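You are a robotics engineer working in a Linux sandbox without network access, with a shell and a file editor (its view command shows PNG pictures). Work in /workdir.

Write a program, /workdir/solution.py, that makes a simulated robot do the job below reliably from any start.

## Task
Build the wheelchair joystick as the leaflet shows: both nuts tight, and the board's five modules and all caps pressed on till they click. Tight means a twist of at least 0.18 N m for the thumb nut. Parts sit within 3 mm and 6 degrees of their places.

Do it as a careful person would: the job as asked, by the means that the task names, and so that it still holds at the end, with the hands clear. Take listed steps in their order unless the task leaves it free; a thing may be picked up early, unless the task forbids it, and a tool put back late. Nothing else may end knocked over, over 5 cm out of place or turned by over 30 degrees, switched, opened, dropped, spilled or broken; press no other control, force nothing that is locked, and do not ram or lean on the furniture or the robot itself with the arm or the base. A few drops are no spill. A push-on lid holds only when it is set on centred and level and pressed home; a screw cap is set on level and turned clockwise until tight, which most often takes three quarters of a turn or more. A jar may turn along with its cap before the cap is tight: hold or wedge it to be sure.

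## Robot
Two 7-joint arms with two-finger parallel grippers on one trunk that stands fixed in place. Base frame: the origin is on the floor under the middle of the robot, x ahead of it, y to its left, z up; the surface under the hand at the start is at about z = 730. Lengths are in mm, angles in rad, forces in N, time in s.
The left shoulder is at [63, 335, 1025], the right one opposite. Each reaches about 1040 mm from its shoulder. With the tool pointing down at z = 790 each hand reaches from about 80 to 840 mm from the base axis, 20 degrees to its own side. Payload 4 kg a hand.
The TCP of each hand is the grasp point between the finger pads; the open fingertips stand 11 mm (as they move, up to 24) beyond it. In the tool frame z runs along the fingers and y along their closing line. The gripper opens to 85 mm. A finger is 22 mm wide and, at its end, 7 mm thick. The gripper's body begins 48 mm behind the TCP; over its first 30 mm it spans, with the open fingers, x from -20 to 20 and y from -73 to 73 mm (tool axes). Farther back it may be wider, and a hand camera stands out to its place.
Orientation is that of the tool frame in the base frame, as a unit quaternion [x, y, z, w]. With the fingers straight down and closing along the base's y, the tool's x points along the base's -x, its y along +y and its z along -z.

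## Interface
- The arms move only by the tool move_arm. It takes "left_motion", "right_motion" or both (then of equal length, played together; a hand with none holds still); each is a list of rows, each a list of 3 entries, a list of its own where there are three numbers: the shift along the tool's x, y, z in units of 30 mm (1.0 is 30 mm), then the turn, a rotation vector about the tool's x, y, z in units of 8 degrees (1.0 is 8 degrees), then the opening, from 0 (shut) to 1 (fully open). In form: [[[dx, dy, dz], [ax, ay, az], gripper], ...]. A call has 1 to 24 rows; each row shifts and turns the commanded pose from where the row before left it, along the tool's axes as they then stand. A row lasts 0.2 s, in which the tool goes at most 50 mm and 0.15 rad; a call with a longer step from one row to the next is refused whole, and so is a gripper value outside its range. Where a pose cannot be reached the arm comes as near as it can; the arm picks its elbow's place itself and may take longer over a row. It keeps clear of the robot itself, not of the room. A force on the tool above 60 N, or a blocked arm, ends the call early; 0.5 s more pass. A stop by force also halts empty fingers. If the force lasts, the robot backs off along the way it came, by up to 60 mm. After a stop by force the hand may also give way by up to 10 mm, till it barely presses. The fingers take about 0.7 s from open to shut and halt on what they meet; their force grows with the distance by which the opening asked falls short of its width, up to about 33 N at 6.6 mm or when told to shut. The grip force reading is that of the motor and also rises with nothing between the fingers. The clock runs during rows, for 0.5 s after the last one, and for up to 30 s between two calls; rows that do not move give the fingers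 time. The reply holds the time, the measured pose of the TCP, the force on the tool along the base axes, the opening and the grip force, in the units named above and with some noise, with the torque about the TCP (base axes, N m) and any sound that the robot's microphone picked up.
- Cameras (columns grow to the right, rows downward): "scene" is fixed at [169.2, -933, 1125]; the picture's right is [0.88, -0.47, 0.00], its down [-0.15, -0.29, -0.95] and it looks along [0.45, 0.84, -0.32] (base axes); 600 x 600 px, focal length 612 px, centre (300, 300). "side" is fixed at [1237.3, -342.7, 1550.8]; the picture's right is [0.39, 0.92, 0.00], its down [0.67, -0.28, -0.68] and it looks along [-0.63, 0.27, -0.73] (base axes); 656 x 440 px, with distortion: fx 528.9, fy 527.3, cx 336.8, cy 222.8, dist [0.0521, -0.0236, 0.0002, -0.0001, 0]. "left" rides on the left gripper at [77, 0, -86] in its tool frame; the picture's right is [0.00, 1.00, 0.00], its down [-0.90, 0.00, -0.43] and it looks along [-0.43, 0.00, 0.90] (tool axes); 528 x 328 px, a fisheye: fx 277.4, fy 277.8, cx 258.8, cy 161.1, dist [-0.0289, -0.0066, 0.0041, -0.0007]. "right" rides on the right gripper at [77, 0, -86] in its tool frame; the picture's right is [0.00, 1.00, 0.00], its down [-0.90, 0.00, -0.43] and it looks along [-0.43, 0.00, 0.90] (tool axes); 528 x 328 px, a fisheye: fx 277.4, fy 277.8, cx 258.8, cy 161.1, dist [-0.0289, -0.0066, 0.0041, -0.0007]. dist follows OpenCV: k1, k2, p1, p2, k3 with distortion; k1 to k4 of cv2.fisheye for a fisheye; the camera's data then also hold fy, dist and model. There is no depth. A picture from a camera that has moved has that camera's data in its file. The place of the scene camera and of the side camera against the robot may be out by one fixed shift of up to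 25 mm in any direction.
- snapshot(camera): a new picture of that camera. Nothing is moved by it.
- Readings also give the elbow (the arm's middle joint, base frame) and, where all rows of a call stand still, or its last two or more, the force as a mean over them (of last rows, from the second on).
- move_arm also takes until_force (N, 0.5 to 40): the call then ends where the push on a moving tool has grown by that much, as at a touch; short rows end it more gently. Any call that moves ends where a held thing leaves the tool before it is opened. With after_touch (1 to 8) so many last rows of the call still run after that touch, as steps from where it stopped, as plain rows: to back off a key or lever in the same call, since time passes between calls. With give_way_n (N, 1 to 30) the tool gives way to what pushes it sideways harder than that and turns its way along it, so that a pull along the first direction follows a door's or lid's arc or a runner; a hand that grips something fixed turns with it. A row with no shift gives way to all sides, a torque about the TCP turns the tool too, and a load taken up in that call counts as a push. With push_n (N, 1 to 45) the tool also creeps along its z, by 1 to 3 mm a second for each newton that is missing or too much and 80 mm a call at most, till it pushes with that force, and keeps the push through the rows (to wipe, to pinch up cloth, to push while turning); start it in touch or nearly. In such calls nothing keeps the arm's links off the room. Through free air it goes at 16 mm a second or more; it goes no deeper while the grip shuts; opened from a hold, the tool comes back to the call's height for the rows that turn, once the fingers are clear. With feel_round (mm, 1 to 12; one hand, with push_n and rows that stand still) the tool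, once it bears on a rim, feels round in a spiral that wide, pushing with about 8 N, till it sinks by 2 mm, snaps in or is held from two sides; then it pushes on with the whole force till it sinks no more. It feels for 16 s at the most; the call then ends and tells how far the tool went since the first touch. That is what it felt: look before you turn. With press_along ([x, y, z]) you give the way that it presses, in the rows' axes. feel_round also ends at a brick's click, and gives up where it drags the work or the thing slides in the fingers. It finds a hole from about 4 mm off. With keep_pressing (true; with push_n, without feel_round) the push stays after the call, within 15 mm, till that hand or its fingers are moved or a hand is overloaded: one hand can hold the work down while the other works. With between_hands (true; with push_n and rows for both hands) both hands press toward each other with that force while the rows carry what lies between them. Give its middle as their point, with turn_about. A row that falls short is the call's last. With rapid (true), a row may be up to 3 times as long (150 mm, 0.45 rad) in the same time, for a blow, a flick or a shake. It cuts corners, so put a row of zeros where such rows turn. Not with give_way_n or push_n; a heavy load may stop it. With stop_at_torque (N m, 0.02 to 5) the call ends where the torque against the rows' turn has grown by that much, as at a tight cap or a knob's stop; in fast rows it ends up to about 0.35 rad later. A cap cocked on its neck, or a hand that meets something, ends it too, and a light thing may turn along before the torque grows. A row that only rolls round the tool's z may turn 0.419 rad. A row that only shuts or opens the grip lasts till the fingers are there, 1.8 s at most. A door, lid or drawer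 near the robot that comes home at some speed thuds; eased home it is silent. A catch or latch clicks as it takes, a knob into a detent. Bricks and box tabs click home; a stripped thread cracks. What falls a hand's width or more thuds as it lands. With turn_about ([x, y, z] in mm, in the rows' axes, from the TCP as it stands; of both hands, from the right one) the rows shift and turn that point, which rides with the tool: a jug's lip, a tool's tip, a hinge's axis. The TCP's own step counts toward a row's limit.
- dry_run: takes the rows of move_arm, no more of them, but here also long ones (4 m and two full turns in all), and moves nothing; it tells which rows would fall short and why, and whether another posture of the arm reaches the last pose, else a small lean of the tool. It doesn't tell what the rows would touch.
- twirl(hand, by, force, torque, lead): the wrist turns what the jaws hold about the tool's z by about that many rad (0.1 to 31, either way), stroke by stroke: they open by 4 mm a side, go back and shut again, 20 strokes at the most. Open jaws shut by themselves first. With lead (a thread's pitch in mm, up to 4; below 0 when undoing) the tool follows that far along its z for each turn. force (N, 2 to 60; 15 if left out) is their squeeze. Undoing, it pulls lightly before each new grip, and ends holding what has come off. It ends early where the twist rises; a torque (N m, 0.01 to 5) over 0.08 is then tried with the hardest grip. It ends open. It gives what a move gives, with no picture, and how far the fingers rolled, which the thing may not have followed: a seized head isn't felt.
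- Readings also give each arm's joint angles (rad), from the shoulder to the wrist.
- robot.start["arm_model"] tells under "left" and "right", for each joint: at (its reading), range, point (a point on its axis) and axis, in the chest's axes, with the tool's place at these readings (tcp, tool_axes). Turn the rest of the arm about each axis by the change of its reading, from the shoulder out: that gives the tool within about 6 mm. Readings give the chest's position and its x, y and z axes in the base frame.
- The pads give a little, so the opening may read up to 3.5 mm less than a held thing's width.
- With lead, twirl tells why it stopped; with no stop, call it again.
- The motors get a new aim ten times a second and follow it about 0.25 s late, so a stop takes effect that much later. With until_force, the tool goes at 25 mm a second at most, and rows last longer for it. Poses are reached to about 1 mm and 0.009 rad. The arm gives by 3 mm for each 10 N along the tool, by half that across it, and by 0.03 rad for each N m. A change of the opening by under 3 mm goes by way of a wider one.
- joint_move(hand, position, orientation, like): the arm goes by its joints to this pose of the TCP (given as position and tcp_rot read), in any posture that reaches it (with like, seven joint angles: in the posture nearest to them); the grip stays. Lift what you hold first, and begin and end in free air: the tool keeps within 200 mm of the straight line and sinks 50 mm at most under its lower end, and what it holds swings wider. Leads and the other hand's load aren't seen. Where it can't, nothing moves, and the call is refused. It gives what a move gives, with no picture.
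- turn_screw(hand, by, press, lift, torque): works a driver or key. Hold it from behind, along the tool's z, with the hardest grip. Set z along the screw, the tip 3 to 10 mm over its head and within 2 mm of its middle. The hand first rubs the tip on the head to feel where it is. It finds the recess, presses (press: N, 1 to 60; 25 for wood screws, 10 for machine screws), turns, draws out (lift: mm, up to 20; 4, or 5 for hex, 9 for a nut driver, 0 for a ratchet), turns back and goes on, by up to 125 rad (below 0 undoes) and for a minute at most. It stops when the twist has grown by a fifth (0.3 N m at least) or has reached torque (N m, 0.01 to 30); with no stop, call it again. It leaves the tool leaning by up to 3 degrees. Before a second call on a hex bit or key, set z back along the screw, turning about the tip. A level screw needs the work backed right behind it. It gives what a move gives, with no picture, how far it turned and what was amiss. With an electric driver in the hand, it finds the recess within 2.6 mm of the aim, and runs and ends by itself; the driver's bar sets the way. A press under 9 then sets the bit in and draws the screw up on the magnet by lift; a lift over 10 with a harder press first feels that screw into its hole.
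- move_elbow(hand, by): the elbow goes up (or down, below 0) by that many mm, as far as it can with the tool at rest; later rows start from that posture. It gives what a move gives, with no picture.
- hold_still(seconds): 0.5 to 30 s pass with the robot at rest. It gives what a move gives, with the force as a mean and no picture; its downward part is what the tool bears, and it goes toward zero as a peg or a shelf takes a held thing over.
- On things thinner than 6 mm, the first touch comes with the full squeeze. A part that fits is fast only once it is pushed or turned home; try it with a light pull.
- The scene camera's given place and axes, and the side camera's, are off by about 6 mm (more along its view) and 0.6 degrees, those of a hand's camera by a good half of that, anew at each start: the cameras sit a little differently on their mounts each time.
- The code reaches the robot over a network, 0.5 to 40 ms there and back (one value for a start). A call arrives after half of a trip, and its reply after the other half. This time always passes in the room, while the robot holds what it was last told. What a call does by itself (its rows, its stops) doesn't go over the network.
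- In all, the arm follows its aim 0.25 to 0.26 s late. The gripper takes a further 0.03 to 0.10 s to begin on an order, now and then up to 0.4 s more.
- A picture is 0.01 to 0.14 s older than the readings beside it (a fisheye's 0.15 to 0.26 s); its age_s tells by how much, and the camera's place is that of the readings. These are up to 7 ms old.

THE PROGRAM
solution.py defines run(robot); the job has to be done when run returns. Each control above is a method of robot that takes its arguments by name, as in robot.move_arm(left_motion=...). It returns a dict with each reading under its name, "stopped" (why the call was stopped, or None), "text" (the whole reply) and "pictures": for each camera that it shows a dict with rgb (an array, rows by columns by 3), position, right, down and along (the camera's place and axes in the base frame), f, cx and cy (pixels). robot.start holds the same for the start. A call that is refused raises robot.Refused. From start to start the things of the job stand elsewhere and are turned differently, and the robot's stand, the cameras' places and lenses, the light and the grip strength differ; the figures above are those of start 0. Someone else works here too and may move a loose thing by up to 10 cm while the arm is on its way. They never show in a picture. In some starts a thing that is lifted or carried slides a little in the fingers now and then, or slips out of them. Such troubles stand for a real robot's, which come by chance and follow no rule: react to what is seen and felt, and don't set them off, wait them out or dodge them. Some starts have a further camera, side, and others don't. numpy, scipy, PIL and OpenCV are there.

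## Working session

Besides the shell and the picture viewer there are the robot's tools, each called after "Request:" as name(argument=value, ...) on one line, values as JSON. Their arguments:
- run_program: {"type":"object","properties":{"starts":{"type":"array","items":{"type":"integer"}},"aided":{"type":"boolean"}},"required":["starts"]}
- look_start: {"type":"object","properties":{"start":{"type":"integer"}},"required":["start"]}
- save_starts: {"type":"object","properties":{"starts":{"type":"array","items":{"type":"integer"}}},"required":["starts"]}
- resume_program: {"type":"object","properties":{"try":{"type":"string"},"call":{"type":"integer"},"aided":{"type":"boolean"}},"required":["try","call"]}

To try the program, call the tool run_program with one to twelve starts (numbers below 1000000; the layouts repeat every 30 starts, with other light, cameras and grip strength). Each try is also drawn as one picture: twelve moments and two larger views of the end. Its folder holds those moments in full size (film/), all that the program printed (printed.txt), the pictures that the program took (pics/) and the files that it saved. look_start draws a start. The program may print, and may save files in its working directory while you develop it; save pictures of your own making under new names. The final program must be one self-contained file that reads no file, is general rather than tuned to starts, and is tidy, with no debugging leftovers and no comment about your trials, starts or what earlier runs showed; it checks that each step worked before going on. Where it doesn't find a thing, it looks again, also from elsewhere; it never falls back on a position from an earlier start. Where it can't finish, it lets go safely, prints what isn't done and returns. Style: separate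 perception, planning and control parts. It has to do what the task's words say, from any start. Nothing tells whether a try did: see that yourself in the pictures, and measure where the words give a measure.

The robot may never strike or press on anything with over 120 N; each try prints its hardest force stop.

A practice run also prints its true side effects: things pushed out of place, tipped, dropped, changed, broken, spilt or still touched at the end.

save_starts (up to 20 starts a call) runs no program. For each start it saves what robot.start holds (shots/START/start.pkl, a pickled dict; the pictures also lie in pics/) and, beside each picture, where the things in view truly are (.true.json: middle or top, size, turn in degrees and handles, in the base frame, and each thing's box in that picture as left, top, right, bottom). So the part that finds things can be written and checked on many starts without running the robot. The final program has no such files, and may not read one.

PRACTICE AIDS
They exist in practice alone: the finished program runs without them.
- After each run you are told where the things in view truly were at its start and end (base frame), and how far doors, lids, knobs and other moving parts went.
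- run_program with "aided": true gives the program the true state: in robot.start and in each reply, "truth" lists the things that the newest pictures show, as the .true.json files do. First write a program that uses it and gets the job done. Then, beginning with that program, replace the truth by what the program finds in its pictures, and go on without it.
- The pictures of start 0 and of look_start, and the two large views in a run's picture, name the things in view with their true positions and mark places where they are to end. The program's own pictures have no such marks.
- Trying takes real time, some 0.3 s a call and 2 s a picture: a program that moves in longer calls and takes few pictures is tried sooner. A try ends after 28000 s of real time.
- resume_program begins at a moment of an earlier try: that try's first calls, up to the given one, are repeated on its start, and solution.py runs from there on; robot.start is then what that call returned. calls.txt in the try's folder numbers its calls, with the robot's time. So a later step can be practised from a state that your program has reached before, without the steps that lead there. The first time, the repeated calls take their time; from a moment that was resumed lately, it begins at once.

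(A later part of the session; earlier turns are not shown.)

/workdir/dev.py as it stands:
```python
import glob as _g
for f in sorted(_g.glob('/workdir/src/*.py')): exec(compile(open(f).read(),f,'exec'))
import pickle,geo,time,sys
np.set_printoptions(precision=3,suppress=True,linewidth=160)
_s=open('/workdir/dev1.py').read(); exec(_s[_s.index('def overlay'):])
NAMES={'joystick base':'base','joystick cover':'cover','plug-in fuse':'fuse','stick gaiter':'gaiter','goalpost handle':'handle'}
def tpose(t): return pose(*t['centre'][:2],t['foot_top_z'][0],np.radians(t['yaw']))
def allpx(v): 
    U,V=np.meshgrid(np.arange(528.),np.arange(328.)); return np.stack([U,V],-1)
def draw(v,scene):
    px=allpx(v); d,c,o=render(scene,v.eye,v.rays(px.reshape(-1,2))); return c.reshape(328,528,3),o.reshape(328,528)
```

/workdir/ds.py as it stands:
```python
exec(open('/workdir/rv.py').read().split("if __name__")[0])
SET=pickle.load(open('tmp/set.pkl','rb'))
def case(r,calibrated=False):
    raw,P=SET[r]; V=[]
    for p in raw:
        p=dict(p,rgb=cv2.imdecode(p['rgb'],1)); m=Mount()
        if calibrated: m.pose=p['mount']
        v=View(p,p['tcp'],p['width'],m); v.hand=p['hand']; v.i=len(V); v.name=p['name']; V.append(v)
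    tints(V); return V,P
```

Request:
run_program(starts=[420,422,423,427,437,438,441,442,426,447,435,449])

```text
start 420: the program ran to its end; ended at 1384 s after 656 calls; force stops 0; side effects: none; picture: runs/025_start420/film.png
truly, at the start (base frame, mm): joystick base middle [645.0, -92.0, 760.0], turned -4.0 degrees; stick unit middle [445.0, -74.0, 777.0], turned 95.0 degrees; centring cone middle [611.0, -250.0, 736.0], turned -3.0 degrees; stick gaiter middle [779.0, -460.0, 745.0], turned 114.0 degrees; gaiter ring middle [563.0, -326.0, 735.0], turned 33.0 degrees; goalpost handle middle [590.0, -530.0, 748.0], turned 86.0 degrees; circuit board middle [597.0, 217.0, 748.0], turned -97.0 degrees; joystick cover middle [725.0, 162.0, 752.0], turned -94.0 degrees; handle cap middle [641.0, -420.0, 739.0], turned -87.0 degrees; plug-in fuse middle [643.0, 317.0, 739.0], turned 146.0 degrees; radio module middle [782.0, 385.0, 740.0], turned -128.0 degrees; buzzer middle [420.0, 280.0, 738.0], turned 16.0 degrees; relay middle [519.0, 70.0, 739.0], turned -83.0 degrees; display middle [604.0, 13.0, 744.0], turned 96.0 degrees; thumb nut middle [503.0, -21.0, 737.0], turned -95.0 degrees; thumb nut middle [429.0, -169.0, 737.0], turned -159.0 degrees
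truly, at the end (base frame, mm): joystick base middle [586.0, -138.0, 760.0], turned 22.0 degrees; stick unit middle [535.0, -158.0, 787.0], turned 112.0 degrees; centring cone middle [536.0, -159.0, 768.0], turned 4.0 degrees; stick gaiter middle [536.0, -158.0, 793.0], turned -58.0 degrees; gaiter ring middle [536.0, -158.0, 786.0], turned 55.0 degrees; goalpost handle middle [536.0, -159.0, 829.0], turned -158.0 degrees; circuit board middle [615.0, -126.0, 752.0], turned 22.0 degrees; joystick cover middle [586.0, -137.0, 762.0], turned 22.0 degrees; handle cap middle [535.0, -158.0, 832.0], turned -66.0 degrees; plug-in fuse middle [648.0, -112.0, 761.0], turned 22.0 degrees; radio module middle [663.0, -107.0, 762.0], turned -158.0 degrees; buzzer middle [629.0, -120.0, 759.0], turned -96.0 degrees; relay middle [606.0, -129.0, 761.0], turned -158.0 degrees; display middle [581.0, -139.0, 765.0], turned 22.0 degrees; thumb nut middle [491.0, -175.0, 785.0], turned -138.0 degrees; thumb nut middle [681.0, -100.0, 785.0], turned 159.0 degrees
Setback: the stick unit did not go onto its seat.
Fitted the stick unit.
Fitted the centring cone.
Fitted the circuit board.
Fitted the buzzer.
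Fitted the fuse.
Fitted the radio module.
Fitted the display.
Fitted the relay.
Fitted the cover.
Fitted the first thumb nut.
Fitted the second thumb nut.
Fitted the blue cap.
Fitted the red cap.
Fitted the green cap.
Fitted the yellow cap.
Fitted the gaiter.
Fitted the gaiter ring.
Fitted the handle.
Fitted the handle cap.
The joystick is built.
time 1384 calls 656 pics 110 cpu 234

start 422: the program ran to its end; ended at 1619 s after 785 calls; force stops 0; side effects: none; picture: runs/025_start422/film.png
truly, at the start (base frame, mm): joystick base middle [650.0, -119.0, 760.0], turned -93.0 degrees; stick unit middle [515.0, -28.0, 777.0], turned 135.0 degrees; centring cone middle [728.0, -80.0, 736.0], turned 85.0 degrees; stick gaiter middle [451.0, -185.0, 745.0], turned -57.0 degrees; gaiter ring middle [599.0, -457.0, 735.0], turned -90.0 degrees; goalpost handle middle [438.0, -480.0, 748.0], turned 115.0 degrees; circuit board middle [547.0, 190.0, 748.0], turned -86.0 degrees; joystick cover middle [656.0, 146.0, 752.0], turned -84.0 degrees; handle cap middle [713.0, -368.0, 739.0], turned 87.0 degrees; plug-in fuse middle [402.0, 403.0, 739.0], turned 20.0 degrees; radio module middle [741.0, 100.0, 740.0], turned -80.0 degrees; buzzer middle [586.0, 17.0, 738.0], turned -175.0 degrees; relay middle [512.0, 288.0, 739.0], turned 124.0 degrees; display middle [475.0, 99.0, 744.0], turned 166.0 degrees; thumb nut middle [498.0, -258.0, 737.0], turned 50.0 degrees; thumb nut middle [544.0, -363.0, 737.0], turned 8.0 degrees
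truly, at the end (base frame, mm): joystick base middle [648.0, -119.0, 760.0], turned -94.0 degrees; stick unit middle [652.0, -65.0, 787.0], turned 85.0 degrees; centring cone middle [651.0, -65.0, 768.0], turned -10.0 degrees; stick gaiter middle [652.0, -65.0, 793.0], turned -44.0 degrees; gaiter ring middle [652.0, -66.0, 786.0], turned -50.0 degrees; goalpost handle middle [651.0, -65.0, 829.0], turned -95.0 degrees; circuit board middle [646.0, -150.0, 752.0], turned -94.0 degrees; joystick cover middle [648.0, -120.0, 762.0], turned -94.0 degrees; handle cap middle [652.0, -65.0, 832.0], turned 112.0 degrees; plug-in fuse middle [643.0, -186.0, 761.0], turned -94.0 degrees; radio module middle [642.0, -202.0, 762.0], turned -95.0 degrees; buzzer middle [645.0, -165.0, 759.0], turned 166.0 degrees; relay middle [646.0, -140.0, 761.0], turned 86.0 degrees; display middle [648.0, -114.0, 765.0], turned 86.0 degrees; thumb nut middle [656.0, -18.0, 785.0], turned 74.0 degrees; thumb nut middle [640.0, -221.0, 785.0], turned -7.0 degrees
Fitted the stick unit.
Fitted the centring cone.
Fitted the circuit board.
Fitted the buzzer.
Fitted the fuse.
Fitted the radio module.
Fitted the display.
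Fitted the relay.
Fitted the cover.
Fitted the first thumb nut.
Setback: the seat of the second thumb nut cannot be reached.
Fitted the second thumb nut.
Fitted the blue cap.
Setback: the fingers did not shut on the red cap.
Setback: the red cap has been moved.
Fitted the red cap.
Fitted the green cap.
Fitted the yellow cap.
Fitted the gaiter.
Setback: the gaiter ring slipped out of the fingers.
Fitted the gaiter ring.
Setback: the handle did not go onto its seat.
Fitted the handle.
Fitted the handle cap.
The joystick is built.
time 1619 calls 785 pics 125 cpu 287

start 423: the program ran to its end; ended at 1426 s after 664 calls; force stops 0; side effects: none; picture: runs/025_start423/film.png
truly, at the start (base frame, mm): joystick base middle [654.0, -46.0, 760.0], turned -92.0 degrees; stick unit middle [522.0, 3.0, 777.0], turned 4.0 degrees; centring cone middle [489.0, -67.0, 736.0], turned -153.0 degrees; stick gaiter middle [497.0, -234.0, 745.0], turned 173.0 degrees; gaiter ring middle [762.0, -70.0, 735.0], turned 56.0 degrees; goalpost handle middle [863.0, -379.0, 748.0], turned -172.0 degrees; circuit board middle [635.0, 256.0, 748.0], turned -103.0 degrees; joystick cover middle [824.0, 221.0, 752.0], turned -168.0 degrees; handle cap middle [507.0, -123.0, 739.0], turned -109.0 degrees; plug-in fuse middle [469.0, 154.0, 739.0], turned -142.0 degrees; radio module middle [647.0, 372.0, 740.0], turned 142.0 degrees; buzzer middle [504.0, 255.0, 738.0], turned -99.0 degrees; relay middle [635.0, 125.0, 739.0], turned -54.0 degrees; display middle [554.0, 260.0, 744.0], turned -156.0 degrees; thumb nut middle [649.0, -219.0, 737.0], turned -174.0 degrees; thumb nut middle [784.0, -546.0, 737.0], turned 39.0 degrees
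truly, at the end (base frame, mm): joystick base middle [655.0, -41.0, 760.0], turned -95.0 degrees; stick unit middle [661.0, 13.0, 787.0], turned -5.0 degrees; centring cone middle [660.0, 14.0, 768.0], turned -144.0 degrees; stick gaiter middle [660.0, 13.0, 793.0], turned -162.0 degrees; gaiter ring middle [661.0, 14.0, 786.0], turned -8.0 degrees; goalpost handle middle [661.0, 14.0, 829.0], turned -95.0 degrees; circuit board middle [653.0, -73.0, 752.0], turned -95.0 degrees; joystick cover middle [656.0, -41.0, 762.0], turned -95.0 degrees; handle cap middle [661.0, 13.0, 832.0], turned -84.0 degrees; plug-in fuse middle [650.0, -109.0, 761.0], turned 85.0 degrees; radio module middle [649.0, -124.0, 762.0], turned 84.0 degrees; buzzer middle [652.0, -88.0, 759.0], turned -149.0 degrees; relay middle [654.0, -63.0, 762.0], turned -96.0 degrees; display middle [656.0, -37.0, 765.0], turned -96.0 degrees; thumb nut middle [664.0, 60.0, 785.0], turned 84.0 degrees; thumb nut middle [646.0, -143.0, 785.0], turned 118.0 degrees
Fitted the stick unit.
Fitted the centring cone.
Fitted the circuit board.
Fitted the buzzer.
Fitted the fuse.
Fitted the radio module.
Fitted the display.
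Setback: the relay has been moved.
Setback: the relay has to be reached in another way.
Fitted the relay.
Fitted the cover.
Fitted the first thumb nut.
Fitted the second thumb nut.
Fitted the blue cap.
Fitted the red cap.
Fitted the green cap.
Fitted the yellow cap.
Fitted the gaiter.
Fitted the gaiter ring.
Fitted the handle.
Fitted the handle cap.
The joystick is built.
time 1426 calls 664 pics 110 cpu 286

start 427: the program ran to its end; ended at 1444 s after 691 calls; force stops 0; side effects: none; picture: runs/025_start427/film.png
truly, at the start (base frame, mm): joystick base middle [618.0, -103.0, 760.0], turned -79.0 degrees; stick unit middle [508.0, 18.0, 777.0], turned -1.0 degrees; centring cone middle [498.0, 88.0, 736.0], turned -177.0 degrees; stick gaiter middle [690.0, -413.0, 745.0], turned -133.0 degrees; gaiter ring middle [688.0, -307.0, 735.0], turned 141.0 degrees; goalpost handle middle [464.0, -465.0, 748.0], turned -86.0 degrees; circuit board middle [564.0, 249.0, 748.0], turned -62.0 degrees; joystick cover middle [690.0, 186.0, 752.0], turned 92.0 degrees; handle cap middle [590.0, -293.0, 739.0], turned -131.0 degrees; plug-in fuse middle [473.0, 363.0, 739.0], turned 13.0 degrees; radio module middle [904.0, 215.0, 740.0], turned -46.0 degrees; buzzer middle [436.0, 250.0, 738.0], turned -155.0 degrees; relay middle [432.0, 88.0, 739.0], turned 100.0 degrees; display middle [692.0, 448.0, 744.0], turned 127.0 degrees; thumb nut middle [732.0, -58.0, 737.0], turned 128.0 degrees; thumb nut middle [735.0, -155.0, 737.0], turned -142.0 degrees
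truly, at the end (base frame, mm): joystick base middle [618.0, -103.0, 760.0], turned -80.0 degrees; stick unit middle [609.0, -49.0, 787.0], turned 10.0 degrees; centring cone middle [609.0, -49.0, 768.0], turned 162.0 degrees; stick gaiter middle [609.0, -49.0, 793.0], turned -93.0 degrees; gaiter ring middle [610.0, -49.0, 786.0], turned 151.0 degrees; goalpost handle middle [608.0, -48.0, 829.0], turned -81.0 degrees; circuit board middle [623.0, -135.0, 752.0], turned -81.0 degrees; joystick cover middle [618.0, -102.0, 762.0], turned -81.0 degrees; handle cap middle [609.0, -49.0, 832.0], turned -106.0 degrees; plug-in fuse middle [629.0, -170.0, 761.0], turned 99.0 degrees; radio module middle [631.0, -186.0, 762.0], turned 99.0 degrees; buzzer middle [625.0, -150.0, 759.0], turned 160.0 degrees; relay middle [621.0, -125.0, 761.0], turned -80.0 degrees; display middle [617.0, -99.0, 765.0], turned 99.0 degrees; thumb nut middle [635.0, -203.0, 785.0], turned 99.0 degrees; thumb nut middle [601.0, -2.0, 785.0], turned 158.0 degrees
Setback: the stick unit slipped out of the fingers.
Fitted the stick unit.
Fitted the centring cone.
Setback: the circuit board slipped out of the fingers.
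Setback: the circuit board shifted in the fingers.
Setback: the circuit board slipped out of the fingers.
Fitted the circuit board.
Setback: the buzzer is not between the fingers.
Setback: the buzzer has been moved.
Fitted the buzzer.
Fitted the fuse.
Fitted the radio module.
Fitted the display.
Fitted the relay.
Fitted the cover.
Fitted the first thumb nut.
Fitted the second thumb nut.
Fitted the blue cap.
Fitted the red cap.
Fitted the green cap.
Fitted the yellow cap.
Fitted the gaiter.
Fitted the gaiter ring.
Fitted the handle.
Fitted the handle cap.
The joystick is built.
time 1444 calls 691 pics 125 cpu 296

start 437: the program ran to its end; ended at 1344 s after 643 calls; force stops 0; side effects: none; picture: runs/025_start437/film.png
truly, at the start (base frame, mm): joystick base middle [678.0, -178.0, 760.0], turned 9.0 degrees; stick unit middle [517.0, -66.0, 777.0], turned -88.0 degrees; centring cone middle [678.0, 306.0, 736.0], turned -55.0 degrees; stick gaiter middle [487.0, -273.0, 745.0], turned -26.0 degrees; gaiter ring middle [510.0, -466.0, 735.0], turned -33.0 degrees; goalpost handle middle [603.0, -541.0, 748.0], turned -44.0 degrees; circuit board middle [637.0, 153.0, 748.0], turned -98.0 degrees; joystick cover middle [751.0, 149.0, 752.0], turned -97.0 degrees; handle cap middle [773.0, -394.0, 739.0], turned 11.0 degrees; plug-in fuse middle [642.0, -89.0, 739.0], turned -5.0 degrees; radio module middle [627.0, 45.0, 740.0], turned -98.0 degrees; buzzer middle [482.0, 257.0, 738.0], turned -159.0 degrees; relay middle [549.0, 161.0, 739.0], turned -41.0 degrees; display middle [486.0, 136.0, 744.0], turned -116.0 degrees; thumb nut middle [538.0, -376.0, 737.0], turned -177.0 degrees; thumb nut middle [627.0, -357.0, 737.0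], turned 16.0 degrees
truly, at the end (base frame, mm): joystick base middle [609.0, -181.0, 760.0], turned -22.0 degrees; stick unit middle [558.0, -161.0, 787.0], turned -112.0 degrees; centring cone middle [559.0, -161.0, 768.0], turned -109.0 degrees; stick gaiter middle [559.0, -161.0, 793.0], turned 12.0 degrees; gaiter ring middle [558.0, -161.0, 786.0], turned 4.0 degrees; goalpost handle middle [559.0, -161.0, 829.0], turned -22.0 degrees; circuit board middle [638.0, -194.0, 752.0], turned -22.0 degrees; joystick cover middle [608.0, -181.0, 762.0], turned -22.0 degrees; handle cap middle [558.0, -161.0, 832.0], turned 125.0 degrees; plug-in fuse middle [672.0, -207.0, 761.0], turned -21.0 degrees; radio module middle [686.0, -213.0, 762.0], turned -22.0 degrees; buzzer middle [652.0, -199.0, 759.0], turned 149.0 degrees; relay middle [629.0, -190.0, 761.0], turned -22.0 degrees; display middle [605.0, -180.0, 765.0], turned 158.0 degrees; thumb nut middle [704.0, -219.0, 785.0], turned 180.0 degrees; thumb nut middle [514.0, -144.0, 785.0], turned -4.0 degrees
Fitted the stick unit.
Fitted the centring cone.
Fitted the circuit board.
Fitted the buzzer.
Fitted the fuse.
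Fitted the radio module.
Fitted the display.
Fitted the relay.
Fitted the cover.
Fitted the first thumb nut.
Fitted the second thumb nut.
Fitted the blue cap.
Fitted the red cap.
Fitted the green cap.
Fitted the yellow cap.
Fitted the gaiter.
Setback: the gaiter ring slipped out of the fingers.
Fitted the gaiter ring.
Fitted the handle.
Fitted the handle cap.
The joystick is built.
time 1344 calls 643 pics 107 cpu 230

start 438: the program ran to its end; ended at 1531 s after 727 calls; force stops 0; side effects: none; picture: runs/025_start438/film.png
truly, at the start (base frame, mm): joystick base middle [743.0, 30.0, 760.0], turned 57.0 degrees; stick unit middle [474.0, 268.0, 777.0], turned -162.0 degrees; centring cone middle [624.0, -14.0, 736.0], turned -88.0 degrees; stick gaiter middle [497.0, -267.0, 745.0], turned 6.0 degrees; gaiter ring middle [595.0, -346.0, 735.0], turned 172.0 degrees; goalpost handle middle [805.0, -427.0, 748.0], turned -15.0 degrees; circuit board middle [582.0, 189.0, 748.0], turned -111.0 degrees; joystick cover middle [809.0, 305.0, 752.0], turned 70.0 degrees; handle cap middle [550.0, -280.0, 739.0], turned 92.0 degrees; plug-in fuse middle [594.0, 42.0, 739.0], turned -129.0 degrees; radio module middle [462.0, 193.0, 740.0], turned -157.0 degrees; buzzer middle [621.0, 368.0, 738.0], turned -89.0 degrees; relay middle [568.0, 357.0, 739.0], turned -165.0 degrees; display middle [531.0, 457.0, 744.0], turned 109.0 degrees; thumb nut middle [580.0, -174.0, 737.0], turned -43.0 degrees; thumb nut middle [582.0, -60.0, 737.0], turned 95.0 degrees
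truly, at the end (base frame, mm): joystick base middle [667.0, -183.0, 760.0], turned 87.0 degrees; stick unit middle [665.0, -237.0, 787.0], turned 177.0 degrees; centring cone middle [665.0, -236.0, 768.0], turned -90.0 degrees; stick gaiter middle [665.0, -237.0, 793.0], turned 18.0 degrees; gaiter ring middle [665.0, -237.0, 786.0], turned -162.0 degrees; goalpost handle middle [664.0, -236.0, 829.0], turned -93.0 degrees; circuit board middle [669.0, -151.0, 752.0], turned 87.0 degrees; joystick cover middle [668.0, -183.0, 762.0], turned 87.0 degrees; handle cap middle [665.0, -237.0, 832.0], turned 89.0 degrees; plug-in fuse middle [671.0, -115.0, 761.0], turned -94.0 degrees; radio module middle [672.0, -100.0, 762.0], turned 87.0 degrees; buzzer middle [670.0, -136.0, 759.0], turned -46.0 degrees; relay middle [669.0, -161.0, 761.0], turned 88.0 degrees; display middle [668.0, -187.0, 765.0], turned 87.0 degrees; thumb nut middle [662.0, -284.0, 785.0], turned -123.0 degrees; thumb nut middle [673.0, -81.0, 785.0], turned 79.0 degrees
Fitted the stick unit.
Fitted the centring cone.
Setback: the circuit board is not between the fingers.
Setback: the circuit board has been moved.
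Setback: the circuit board is not on its seat.
Fitted the circuit board.
Fitted the buzzer.
Fitted the fuse.
Fitted the radio module.
Fitted the display.
Fitted the relay.
Setback: the cover is not on its seat.
Fitted the cover.
Fitted the first thumb nut.
Fitted the second thumb nut.
Fitted the blue cap.
Fitted the red cap.
Fitted the green cap.
Fitted the yellow cap.
Fitted the gaiter.
Fitted the gaiter ring.
Fitted the handle.
Fitted the handle cap.
The joystick is built.
time 1531 calls 727 pics 129 cpu 288

start 441: the program ran to its end; ended at 1366 s after 628 calls; force stops 0; side effects: none; picture: runs/025_start441/film.png
truly, at the start (base frame, mm): joystick base middle [613.0, 98.0, 760.0], turned -85.0 degrees; stick unit middle [503.0, 316.0, 777.0], turned -26.0 degrees; centring cone middle [511.0, 146.0, 736.0], turned -159.0 degrees; stick gaiter middle [774.0, 65.0, 745.0], turned 36.0 degrees; gaiter ring middle [448.0, 26.0, 735.0], turned 69.0 degrees; goalpost handle middle [560.0, -316.0, 748.0], turned -103.0 degrees; circuit board middle [603.0, 359.0, 748.0], turned -78.0 degrees; joystick cover middle [715.0, 347.0, 752.0], turned -84.0 degrees; handle cap middle [727.0, -265.0, 739.0], turned 110.0 degrees; plug-in fuse middle [683.0, 189.0, 739.0], turned -161.0 degrees; radio module middle [533.0, 464.0, 740.0], turned -37.0 degrees; buzzer middle [459.0, 475.0, 738.0], turned -114.0 degrees; relay middle [813.0, 301.0, 739.0], turned 147.0 degrees; display middle [753.0, 508.0, 744.0], turned -170.0 degrees; thumb nut middle [520.0, -159.0, 737.0], turned -124.0 degrees; thumb nut middle [437.0, -55.0, 737.0], turned 143.0 degrees
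truly, at the end (base frame, mm): joystick base middle [614.0, 102.0, 760.0], turned -86.0 degrees; stick unit middle [610.0, 157.0, 787.0], turned -86.0 degrees; centring cone middle [611.0, 156.0, 768.0], turned 173.0 degrees; stick gaiter middle [610.0, 157.0, 793.0], turned -53.0 degrees; gaiter ring middle [610.0, 156.0, 786.0], turned 40.0 degrees; goalpost handle middle [611.0, 156.0, 829.0], turned -86.0 degrees; circuit board middle [617.0, 71.0, 752.0], turned -85.0 degrees; joystick cover middle [614.0, 103.0, 762.0], turned -86.0 degrees; handle cap middle [610.0, 157.0, 832.0], turned 130.0 degrees; plug-in fuse middle [620.0, 35.0, 761.0], turned 94.0 degrees; radio module middle [621.0, 19.0, 762.0], turned -87.0 degrees; buzzer middle [618.0, 56.0, 759.0], turned -154.0 degrees; relay middle [616.0, 80.0, 761.0], turned 95.0 degrees; display middle [614.0, 106.0, 765.0], turned 95.0 degrees; thumb nut middle [606.0, 203.0, 785.0], turned -113.0 degrees; thumb nut middle [622.0, 0.0, 785.0], turned 117.0 degrees
Fitted the stick unit.
Fitted the centring cone.
Fitted the circuit board.
Fitted the buzzer.
Fitted the fuse.
Fitted the radio module.
Fitted the display.
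Fitted the relay.
Fitted the cover.
Fitted the first thumb nut.
Fitted the second thumb nut.
Fitted the blue cap.
Fitted the red cap.
Fitted the green cap.
Fitted the yellow cap.
Setback: the gaiter shifted in the fingers.
Fitted the gaiter.
Fitted the gaiter ring.
Fitted the handle.
Fitted the handle cap.
The joystick is built.
time 1366 calls 628 pics 107 cpu 301

start 442: the program ran to its end; ended at 920 s after 378 calls; force stops 0; side effects: none; picture: runs/025_start442/film.png
truly, at the start (base frame, mm): joystick base middle [634.0, -74.0, 760.0], turned -91.0 degrees; stick unit middle [498.0, -129.0, 777.0], turned 167.0 degrees; centring cone middle [530.0, 2.0, 736.0], turned 56.0 degrees; stick gaiter middle [449.0, -416.0, 745.0], turned -156.0 degrees; gaiter ring middle [572.0, -264.0, 735.0], turned 13.0 degrees; goalpost handle middle [517.0, -474.0, 748.0], turned -178.0 degrees; circuit board middle [510.0, 240.0, 748.0], turned -103.0 degrees; joystick cover middle [772.0, 139.0, 752.0], turned -88.0 degrees; handle cap middle [662.0, -329.0, 739.0], turned -60.0 degrees; plug-in fuse middle [513.0, -35.0, 739.0], turned 85.0 degrees; radio module middle [702.0, 72.0, 740.0], turned 128.0 degrees; buzzer middle [445.0, 379.0, 738.0], turned -133.0 degrees; relay middle [677.0, 204.0, 739.0], turned -72.0 degrees; display middle [739.0, 324.0, 744.0], turned 19.0 degrees; thumb nut middle [524.0, -384.0, 737.0], turned -162.0 degrees; thumb nut middle [810.0, -362.0, 737.0], turned 144.0 degrees
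truly, at the end (base frame, mm): joystick base middle [626.0, -75.0, 760.0], turned -87.0 degrees; stick unit middle [624.0, -20.0, 787.0], turned -177.0 degrees; centring cone middle [624.0, -19.0, 768.0], turned 45.0 degrees; stick gaiter middle [449.0, -416.0, 745.0], turned -156.0 degrees; gaiter ring middle [572.0, -264.0, 735.0], turned 13.0 degrees; goalpost handle middle [517.0, -474.0, 748.0], turned -178.0 degrees; circuit board middle [629.0, -108.0, 752.0], turned -87.0 degrees; joystick cover middle [772.0, 139.0, 752.0], turned -88.0 degrees; handle cap middle [662.0, -329.0, 739.0], turned -60.0 degrees; plug-in fuse middle [630.0, -144.0, 761.0], turned 93.0 degrees; radio module middle [631.0, -159.0, 762.0], turned 94.0 degrees; buzzer middle [629.0, -123.0, 759.0], turned -175.0 degrees; relay middle [628.0, -98.0, 761.0], turned 92.0 degrees; display middle [627.0, -72.0, 765.0], turned -87.0 degrees; thumb nut middle [524.0, -384.0, 737.0], turned -162.0 degrees; thumb nut middle [810.0, -362.0, 737.0], turned 144.0 degrees
Setback: the stick unit did not go onto its seat.
Fitted the stick unit.
Fitted the centring cone.
Setback: the circuit board is not on its seat.
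Fitted the circuit board.
Fitted the buzzer.
Fitted the fuse.
Fitted the radio module.
Fitted the display.
Fitted the relay.
Stopped: the cover was not found. Not fitted: cover, first thumb nut, second thumb nut, blue cap, red cap, green cap, yellow cap, gaiter, gaiter ring, handle, handle cap.
time 920 calls 378 pics 93 cpu 286

start 426: the program ran to its end; ended at 1118 s after 553 calls; force stops 0; side effects: none; picture: runs/025_start426/film.png
truly, at the start (base frame, mm): joystick base middle [515.0, -170.0, 760.0], turned -82.0 degrees; stick unit middle [459.0, 226.0, 777.0], turned 12.0 degrees; centring cone middle [396.0, -119.0, 736.0], turned 6.0 degrees; stick gaiter middle [408.0, -274.0, 745.0], turned -173.0 degrees; gaiter ring middle [400.0, -182.0, 735.0], turned -99.0 degrees; goalpost handle middle [475.0, -468.0, 748.0], turned 87.0 degrees; circuit board middle [516.0, 81.0, 748.0], turned -82.0 degrees; joystick cover middle [657.0, 137.0, 752.0], turned -87.0 degrees; handle cap middle [550.0, -335.0, 739.0], turned 5.0 degrees; plug-in fuse middle [376.0, -47.0, 739.0], turned 67.0 degrees; radio module middle [453.0, 278.0, 740.0], turned -94.0 degrees; buzzer middle [566.0, 255.0, 738.0], turned -70.0 degrees; relay middle [746.0, 162.0, 739.0], turned -114.0 degrees; display middle [399.0, 24.0, 744.0], turned 67.0 degrees; thumb nut middle [669.0, -628.0, 737.0], turned 97.0 degrees; thumb nut middle [633.0, -263.0, 737.0], turned 37.0 degrees
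truly, at the end (base frame, mm): joystick base middle [513.0, -173.0, 760.0], turned -83.0 degrees; stick unit middle [506.0, -118.0, 787.0], turned -83.0 degrees; centring cone middle [506.0, -119.0, 768.0], turned 14.0 degrees; stick gaiter middle [506.0, -119.0, 793.0], turned -136.0 degrees; gaiter ring middle [506.0, -118.0, 786.0], turned -93.0 degrees; goalpost handle middle [506.0, -119.0, 829.0], turned 97.0 degrees; circuit board middle [517.0, -205.0, 752.0], turned -83.0 degrees; joystick cover middle [512.0, -174.0, 762.0], turned -83.0 degrees; handle cap middle [506.0, -118.0, 832.0], turned 57.0 degrees; plug-in fuse middle [522.0, -241.0, 761.0], turned 97.0 degrees; radio module middle [524.0, -256.0, 762.0], turned 97.0 degrees; buzzer middle [519.0, -220.0, 759.0], turned -123.0 degrees; relay middle [516.0, -195.0, 761.0], turned 97.0 degrees; display middle [513.0, -169.0, 765.0], turned 97.0 degrees; thumb nut middle [526.0, -274.0, 785.0], turned 87.0 degrees; thumb nut middle [500.0, -72.0, 785.0], turned 26.0 degrees
Fitted the stick unit.
Fitted the centring cone.
Fitted the circuit board.
Fitted the buzzer.
Fitted the fuse.
Fitted the radio module.
Fitted the display.
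Fitted the relay.
Fitted the cover.
Fitted the first thumb nut.
Fitted the second thumb nut.
Fitted the blue cap.
Fitted the red cap.
Fitted the green cap.
Fitted the yellow cap.
Fitted the gaiter.
Fitted the gaiter ring.
Fitted the handle.
Fitted the handle cap.
The joystick is built.
time 1118 calls 553 pics 95 cpu 196

start 447: the program ran to its end; ended at 1323 s after 625 calls; force stops 0; side effects: none; picture: runs/025_start447/film.png
truly, at the start (base frame, mm): joystick base middle [604.0, 98.0, 760.0], turned 4.0 degrees; stick unit middle [469.0, -19.0, 777.0], turned -53.0 degrees; centring cone middle [765.0, 149.0, 736.0], turned 82.0 degrees; stick gaiter middle [548.0, -133.0, 745.0], turned -18.0 degrees; gaiter ring middle [844.0, -332.0, 735.0], turned -170.0 degrees; goalpost handle middle [564.0, -357.0, 748.0], turned -148.0 degrees; circuit board middle [623.0, 355.0, 748.0], turned -70.0 degrees; joystick cover middle [841.0, 393.0, 752.0], turned -15.0 degrees; handle cap middle [421.0, -191.0, 739.0], turned 161.0 degrees; plug-in fuse middle [478.0, 240.0, 739.0], turned 84.0 degrees; radio module middle [567.0, 226.0, 740.0], turned -163.0 degrees; buzzer middle [661.0, 522.0, 738.0], turned 1.0 degrees; relay middle [424.0, 441.0, 739.0], turned 24.0 degrees; display middle [537.0, 339.0, 744.0], turned 118.0 degrees; thumb nut middle [467.0, -236.0, 737.0], turned -32.0 degrees; thumb nut middle [429.0, -133.0, 737.0], turned 132.0 degrees
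truly, at the end (base frame, mm): joystick base middle [599.0, 102.0, 760.0], turned 2.0 degrees; stick unit middle [545.0, 101.0, 787.0], turned 2.0 degrees; centring cone middle [545.0, 101.0, 768.0], turned -52.0 degrees; stick gaiter middle [545.0, 100.0, 793.0], turned 0.0 degrees; gaiter ring middle [544.0, 101.0, 786.0], turned -35.0 degrees; goalpost handle middle [545.0, 100.0, 829.0], turned -178.0 degrees; circuit board middle [631.0, 103.0, 752.0], turned 1.0 degrees; joystick cover middle [600.0, 101.0, 762.0], turned 2.0 degrees; handle cap middle [545.0, 101.0, 832.0], turned 177.0 degrees; plug-in fuse middle [667.0, 104.0, 761.0], turned 2.0 degrees; radio module middle [683.0, 104.0, 762.0], turned -178.0 degrees; buzzer middle [646.0, 103.0, 759.0], turned -43.0 degrees; relay middle [621.0, 102.0, 761.0], turned 1.0 degrees; display middle [595.0, 102.0, 765.0], turned -178.0 degrees; thumb nut middle [497.0, 99.0, 785.0], turned -61.0 degrees; thumb nut middle [701.0, 105.0, 785.0], turned 118.0 degrees
Fitted the stick unit.
Fitted the centring cone.
Fitted the circuit board.
Fitted the buzzer.
Fitted the fuse.
Fitted the radio module.
Fitted the display.
Fitted the relay.
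Fitted the cover.
Fitted the first thumb nut.
Fitted the second thumb nut.
Fitted the blue cap.
Fitted the red cap.
Fitted the green cap.
Fitted the yellow cap.
Fitted the gaiter.
Fitted the gaiter ring.
Fitted the handle.
Fitted the handle cap.
The joystick is built.
time 1323 calls 625 pics 104 cpu 238

start 435: the program ran to its end; ended at 1206 s after 589 calls; force stops 0; side effects: none; picture: runs/025_start435/film.png
truly, at the start (base frame, mm): joystick base middle [562.0, -78.0, 760.0], turned 10.0 degrees; stick unit middle [352.0, -9.0, 777.0], turned 177.0 degrees; centring cone middle [417.0, 290.0, 736.0], turned 166.0 degrees; stick gaiter middle [469.0, -595.0, 745.0], turned 20.0 degrees; gaiter ring middle [528.0, -290.0, 735.0], turned 3.0 degrees; goalpost handle middle [488.0, -206.0, 748.0], turned 119.0 degrees; circuit board middle [518.0, 168.0, 748.0], turned -78.0 degrees; joystick cover middle [630.0, 156.0, 752.0], turned -100.0 degrees; handle cap middle [770.0, -403.0, 739.0], turned -164.0 degrees; plug-in fuse middle [397.0, 55.0, 739.0], turned 0.0 degrees; radio module middle [367.0, 328.0, 740.0], turned 137.0 degrees; buzzer middle [459.0, 13.0, 738.0], turned -71.0 degrees; relay middle [427.0, 124.0, 739.0], turned -70.0 degrees; display middle [390.0, 193.0, 744.0], turned 92.0 degrees; thumb nut middle [595.0, -212.0, 737.0], turned -17.0 degrees; thumb nut middle [358.0, -181.0, 737.0], turned 94.0 degrees
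truly, at the end (base frame, mm): joystick base middle [559.0, -77.0, 760.0], turned 9.0 degrees; stick unit middle [505.0, -87.0, 787.0], turned -171.0 degrees; centring cone middle [505.0, -86.0, 768.0], turned 132.0 degrees; stick gaiter middle [505.0, -87.0, 793.0], turned 102.0 degrees; gaiter ring middle [505.0, -87.0, 786.0], turned 42.0 degrees; goalpost handle middle [505.0, -87.0, 829.0], turned -170.0 degrees; circuit board middle [591.0, -72.0, 752.0], turned 9.0 degrees; joystick cover middle [560.0, -76.0, 762.0], turned 10.0 degrees; handle cap middle [505.0, -87.0, 832.0], turned -111.0 degrees; plug-in fuse middle [627.0, -66.0, 761.0], turned 8.0 degrees; radio module middle [642.0, -64.0, 762.0], turned 9.0 degrees; buzzer middle [606.0, -70.0, 759.0], turned -91.0 degrees; relay middle [581.0, -74.0, 761.0], turned 9.0 degrees; display middle [556.0, -78.0, 765.0], turned 9.0 degrees; thumb nut middle [660.0, -61.0, 785.0], turned -52.0 degrees; thumb nut middle [459.0, -94.0, 785.0], turned 67.0 degrees
Fitted the stick unit.
Fitted the centring cone.
Fitted the circuit board.
Fitted the buzzer.
Fitted the fuse.
Fitted the radio module.
Fitted the display.
Fitted the relay.
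Fitted the cover.
Fitted the first thumb nut.
Fitted the second thumb nut.
Fitted the blue cap.
Fitted the red cap.
Fitted the green cap.
Fitted the yellow cap.
Fitted the gaiter.
Fitted the gaiter ring.
Fitted the handle.
Fitted the handle cap.
The joystick is built.
time 1206 calls 589 pics 93 cpu 202

start 449: the program ran to its end; ended at 1111 s after 533 calls; force stops 0; side effects: none; picture: runs/025_start449/film.png
truly, at the start (base frame, mm): joystick base middle [518.0, -36.0, 760.0], turned 100.0 degrees; stick unit middle [394.0, -46.0, 777.0], turned -180.0 degrees; centring cone middle [647.0, -156.0, 736.0], turned 51.0 degrees; stick gaiter middle [711.0, -142.0, 745.0], turned -158.0 degrees; gaiter ring middle [459.0, -214.0, 735.0], turned 76.0 degrees; goalpost handle middle [622.0, -249.0, 748.0], turned 162.0 degrees; circuit board middle [515.0, 252.0, 748.0], turned -77.0 degrees; joystick cover middle [666.0, 228.0, 752.0], turned -79.0 degrees; handle cap middle [488.0, -346.0, 739.0], turned -16.0 degrees; plug-in fuse middle [368.0, -133.0, 739.0], turned -115.0 degrees; radio module middle [415.0, 190.0, 740.0], turned -30.0 degrees; buzzer middle [422.0, 290.0, 738.0], turned 10.0 degrees; relay middle [707.0, 52.0, 739.0], turned 103.0 degrees; display middle [613.0, 22.0, 744.0], turned -178.0 degrees; thumb nut middle [678.0, -37.0, 737.0], turned 66.0 degrees; thumb nut middle [434.0, -324.0, 737.0], turned 160.0 degrees
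truly, at the end (base frame, mm): joystick base middle [516.0, -37.0, 760.0], turned 99.0 degrees; stick unit middle [526.0, -91.0, 787.0], turned -171.0 degrees; centring cone middle [526.0, -92.0, 768.0], turned 60.0 degrees; stick gaiter middle [526.0, -91.0, 793.0], turned -148.0 degrees; gaiter ring middle [525.0, -91.0, 786.0], turned 70.0 degrees; goalpost handle middle [525.0, -92.0, 829.0], turned 100.0 degrees; circuit board middle [511.0, -5.0, 752.0], turned 99.0 degrees; joystick cover middle [515.0, -37.0, 762.0], turned 99.0 degrees; handle cap middle [526.0, -91.0, 832.0], turned 9.0 degrees; plug-in fuse middle [505.0, 31.0, 761.0], turned -81.0 degrees; radio module middle [502.0, 46.0, 762.0], turned -81.0 degrees; buzzer middle [508.0, 10.0, 759.0], turned -26.0 degrees; relay middle [512.0, -15.0, 761.0], turned 99.0 degrees; display middle [516.0, -40.0, 765.0], turned 99.0 degrees; thumb nut middle [500.0, 64.0, 785.0], turned 45.0 degrees; thumb nut middle [533.0, -137.0, 785.0], turned 143.0 degrees
Fitted the stick unit.
Fitted the centring cone.
Fitted the circuit board.
Fitted the buzzer.
Fitted the fuse.
Fitted the radio module.
Fitted the display.
Fitted the relay.
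Fitted the cover.
Fitted the first thumb nut.
Fitted the second thumb nut.
Fitted the blue cap.
Fitted the red cap.
Fitted the green cap.
Fitted the yellow cap.
Fitted the gaiter.
Fitted the gaiter ring.
Fitted the handle.
Fitted the handle cap.
The joystick is built.
time 1111 calls 533 pics 91 cpu 212
```

```bash
cd /workdir && cat lg.sh && grep -n -E "PIC|search|\*\*\*|review|calibrate" runs/025_start442/log.txt | cut -c1-200 | sed -n '1,30p' && echo ... && sed -n '/Fitted the relay/,$p' runs/025_start442/log.txt | grep -E "PIC|>|\*\*\*|cover" | cut -c1-200 | head -60
```

```text
#!/bin/sh
# lg.sh RUN_START from to : compact log between two patterns / line numbers
f=runs/$(echo $1 | sed 's/_/_start/')/log.txt
sed -n "$2,$3p" $f | sed -e 's/STOP stopped in row \([0-9]*\) ([a-z]* hand): the force on the tool changed by as much as was asked[^|]*lies o[a-z ]*/TOUCH\1 /; s/ cpu [0-9.]*$//; s/ lean 0.0//; s/  */ /g; s/until_force/uf/; s/fit.seat.//' | cut -c1-${4:-190}
2:#2 t4 PIC 0 right survey.overview.look
4:#4 t8 PIC 1 left survey.overview.look
6:#6 t11 PIC 2 left survey.overview.look
8:#8 t14 PIC 3 left survey.overview.look
10:#10 t17 PIC 4 right survey.overview.look
12:#12 t19 PIC 5 right survey.overview.look
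13:   > search missing ['cover'] cpu 51.8
15:#14 t52 PIC 6 right survey.look
17:#16 t57 PIC 7 right survey.look
19:#18 t61 PIC 8 right survey.look
20:   > calibrate residual 0.28 mount [1.4 -1.7 -6.1] [-0.13 -0.11 -0.20] cpu 2.6
23:#21 t72 PIC 9 left survey.look
25:#23 t77 PIC 10 left survey.look
27:#25 t81 PIC 11 left survey.look
28:   > calibrate residual 0.35 mount [4.1 -0.3 3.0] [0.05 -0.09 0.02] cpu 3.8
29:   > search 
35:#29 t109 PIC 12 right size_up.look
37:   > review [] cpu 0.1
42:#33 t115 PIC 13 right pick.look
47:#37 t121 PIC 14 right seat.aim.look
62:#50 t155 PIC 15 right seat.aim.look
77:*** Setback: the stick unit did not go onto its seat.
85:#70 t203 PIC 16 right inspect.assembly_views.looks.look
87:#72 t208 PIC 17 right inspect.assembly_views.looks.look
89:#74 t213 PIC 18 right inspect.assembly_views.looks.look
94:#78 t223 PIC 19 right size_up.look
96:   > review [] cpu 0.1
101:#82 t228 PIC 20 right pick.look
106:#86 t234 PIC 21 right seat.aim.look
117:#95 t246 PIC 22 right fit.look
...
*** Fitted the relay.
#326 t698 PIC 67 right seek.overview.look
#329 t703 PIC 68 left seek.overview.look
#331 t705 PIC 69 left seek.overview.look
#333 t708 PIC 70 left seek.overview.look
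#335 t711 PIC 71 right seek.overview.look
#337 t714 PIC 72 right seek.overview.look
   > search 
        cover None  cpu 10.5
#339 t741 PIC 73 right seek.look_round.looks.look
   > search 
        cover None  cpu 3.5
#341 t750 PIC 74 right seek.look_round.looks.look
   > search 
        cover None  cpu 4.2
#343 t758 PIC 75 right seek.look_round.looks.look
   > search 
        cover None  cpu 3.6
#345 t768 PIC 76 right seek.look_round.looks.look
   > search 
        cover None  cpu 5.1
#347 t776 PIC 77 right seek.look_round.looks.look
   > search 
        cover None  cpu 3.2
#349 t785 PIC 78 right seek.look_round.looks.look
   > search 
        cover None  cpu 2.9
#351 t793 PIC 79 right seek.look_round.looks.look
   > search 
        cover None  cpu 3.9
#353 t803 PIC 80 right seek.look_round.looks.look
   > search 
        cover None  cpu 4.3
#355 t812 PIC 81 right seek.look_round.looks.look
   > search 
        cover None  cpu 4.1
#357 t822 PIC 82 right seek.look_round.looks.look
   > search 
        cover None  cpu 5.0
#359 t831 PIC 83 right seek.look_round.looks.look
   > search 
        cover None  cpu 4.0
#361 t840 PIC 84 right seek.look_round.looks.look
   > search 
        cover None  cpu 3.6
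#363 t848 PIC 85 right seek.look_round.looks.look
   > search 
        cover None  cpu 3.9
#365 t857 PIC 86 right seek.look_round.looks.look
   > search 
        cover None  cpu 5.0
#367 t866 PIC 87 right seek.look_round.looks.look
   > search 
        cover None  cpu 3.1
#369 t875 PIC 88 right seek.look_round.looks.look
   > search 
        cover None  cpu 3.1
#371 t883 PIC 89 right seek.look_round.looks.look
   > search 
        cover None  cpu 3.4
```

```bash
cd /workdir && cat rv.py t40.py
```

```text
"""loads the views of a run"""
exec(open('/workdir/dev.py').read())
import glob
def rundir(r):
    r=str(r); return r if '/' in r else sorted(glob.glob('/workdir/runs/%s_start%s'%(('*',r) if '_' not in r else tuple(r.split('_')))))[-1]
def views(r):
    out=[]; f=open(rundir(r)+'/views.pkl','rb'); parts={p.name:p for p in make_parts()}
    while True:
        try: p=pickle.load(f)
        except Exception: break
        p['rgb']=cv2.imdecode(p['rgb'],1); m=Mount(); m.pose=p['mount']
        v=View(p,p['tcp'],p['width'],m,[(parts[p['load'][0]].shape,p['load'][1])] if p['load'] else [])
        v.raw=p; v.name=p['name']; v.hand=p['hand']; v.truth=p['truth']; v.i=len(out); out.append(v)
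    tints(out); return out
def tints(V):
    for hand in HANDS:
        W=[v for v in V if v.hand==hand]
        if W:
            calibrate_tint(W[:3])
            for v in W: v.mount.tint=W[0].mount.tint
def scene_of(v):
    sc=Scene()
    for p in (*sc.parts,sc.rest,sc.leaflet): p.pose=v.raw['belief'].get(p.name)
    for p in sc.parts:
        if p.name in v.raw['fitted']: sc.attach(p)
    return sc
def img(v,label=None,crop=None):
    im=v.rgb[::-1,::-1,::-1].astype(np.uint8).copy()
    if crop: x0,y0,x1,y1,s=crop; im=cv2.resize(im[y0:y1,x0:x1],None,fx=s,fy=s,interpolation=cv2.INTER_CUBIC)
    cv2.putText(im,label or '%d %s'%(v.i,v.name[-28:]),(5,im.shape[0]-8),0,0.5,(0,0,255),1,cv2.LINE_AA); return im
if __name__=='__main__' and len(sys.argv)>1 and sys.argv[0]=='rv.py':
    ims=[]; crop=None
    for a in sys.argv[1:]:
        if a.startswith('c='): crop=tuple(map(int,a[2:].split(','))); continue
        r,idx=a.split(':'); V=views(r); ims+=[img(V[int(i)],'%s:%s %s'%(r,i,V[int(i)].name[-22:]),crop) for i in idx.split(',')]
    tile(ims,'/workdir/tmp/a.png',1600)
exec(open('ds.py').read())
def near(P,p,T):
    names=[k for k in P if 'nut' in k] if 'nut' in p.name else [p.name]
    return min(math.dist(P[k][:2,3],T[:2,3]) for k in names if P[k] is not None)
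mode=sys.argv[1]
for r in sys.argv[2:] or SET:
    V,P=case(r,mode=='seek'); V=V[:6]; t=time.time(); bad=[]
    if mode=='survey':
        sc=Scene(); table=Map(V,(620,-30),(400,700)); sc.leaflet.pose=table.leaflet(); search(table,sc,sc.parts)
        if math.dist(sc.leaflet.pose[:2,3],P['leaflet'][:2,3])>8: bad.append('leaflet %s vs %s'%(sc.leaflet.pose[:2,3].round(),P['leaflet'][:2,3].round()))
        for p in sc.parts:
            if p.pose is None: bad.append(p.name+' MISSING')
            elif P[p.name] is not None and (near(P,p,p.pose)>12 or p.period and abs(wrap(yaw_of(p.pose)-yaw_of(P[p.name]),p.period))>0.5): bad.append('%s %.0f at %s'%(p.name,near(P,p,p.pose),p.pose[:2,3].round()))
    else:
        for name in ('radio module','fuse','yellow cap','gaiter ring','centring cone','handle cap'):
            sc=Scene()
            for p in sc.parts+[sc.leaflet]: p.pose=P[p.name]
            sc.note_rest(); sc.area=cv2.convexHull(np.float32([p.pose[:2,3] for p in sc.parts if p.pose is not None])); p=sc.part(name)
            if p.pose is None: continue
            p.pose=None; table=Map(V,(620,-30),(400,700)); search(table,sc,[p])
            if p.pose is None or near(P,p,p.pose)>12:
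                bad.append('%s %s hints %s'%(name,None if p.pose is None else p.pose[:2,3].round(),[round(math.dist(h[:2],P[name][:2,3])) for h in (p.lose(),hints(table,sc,p))[1]]))
    print(r,'cpu %.0f'%(time.time()-t),bad,flush=True)
```

```bash
cd /workdir && export OMP_NUM_THREADS=1 OPENBLAS_NUM_THREADS=1 && python3 rv.py 025_442:1,2,3,4,5,69,70,71,9
```

```text
(no output)
```

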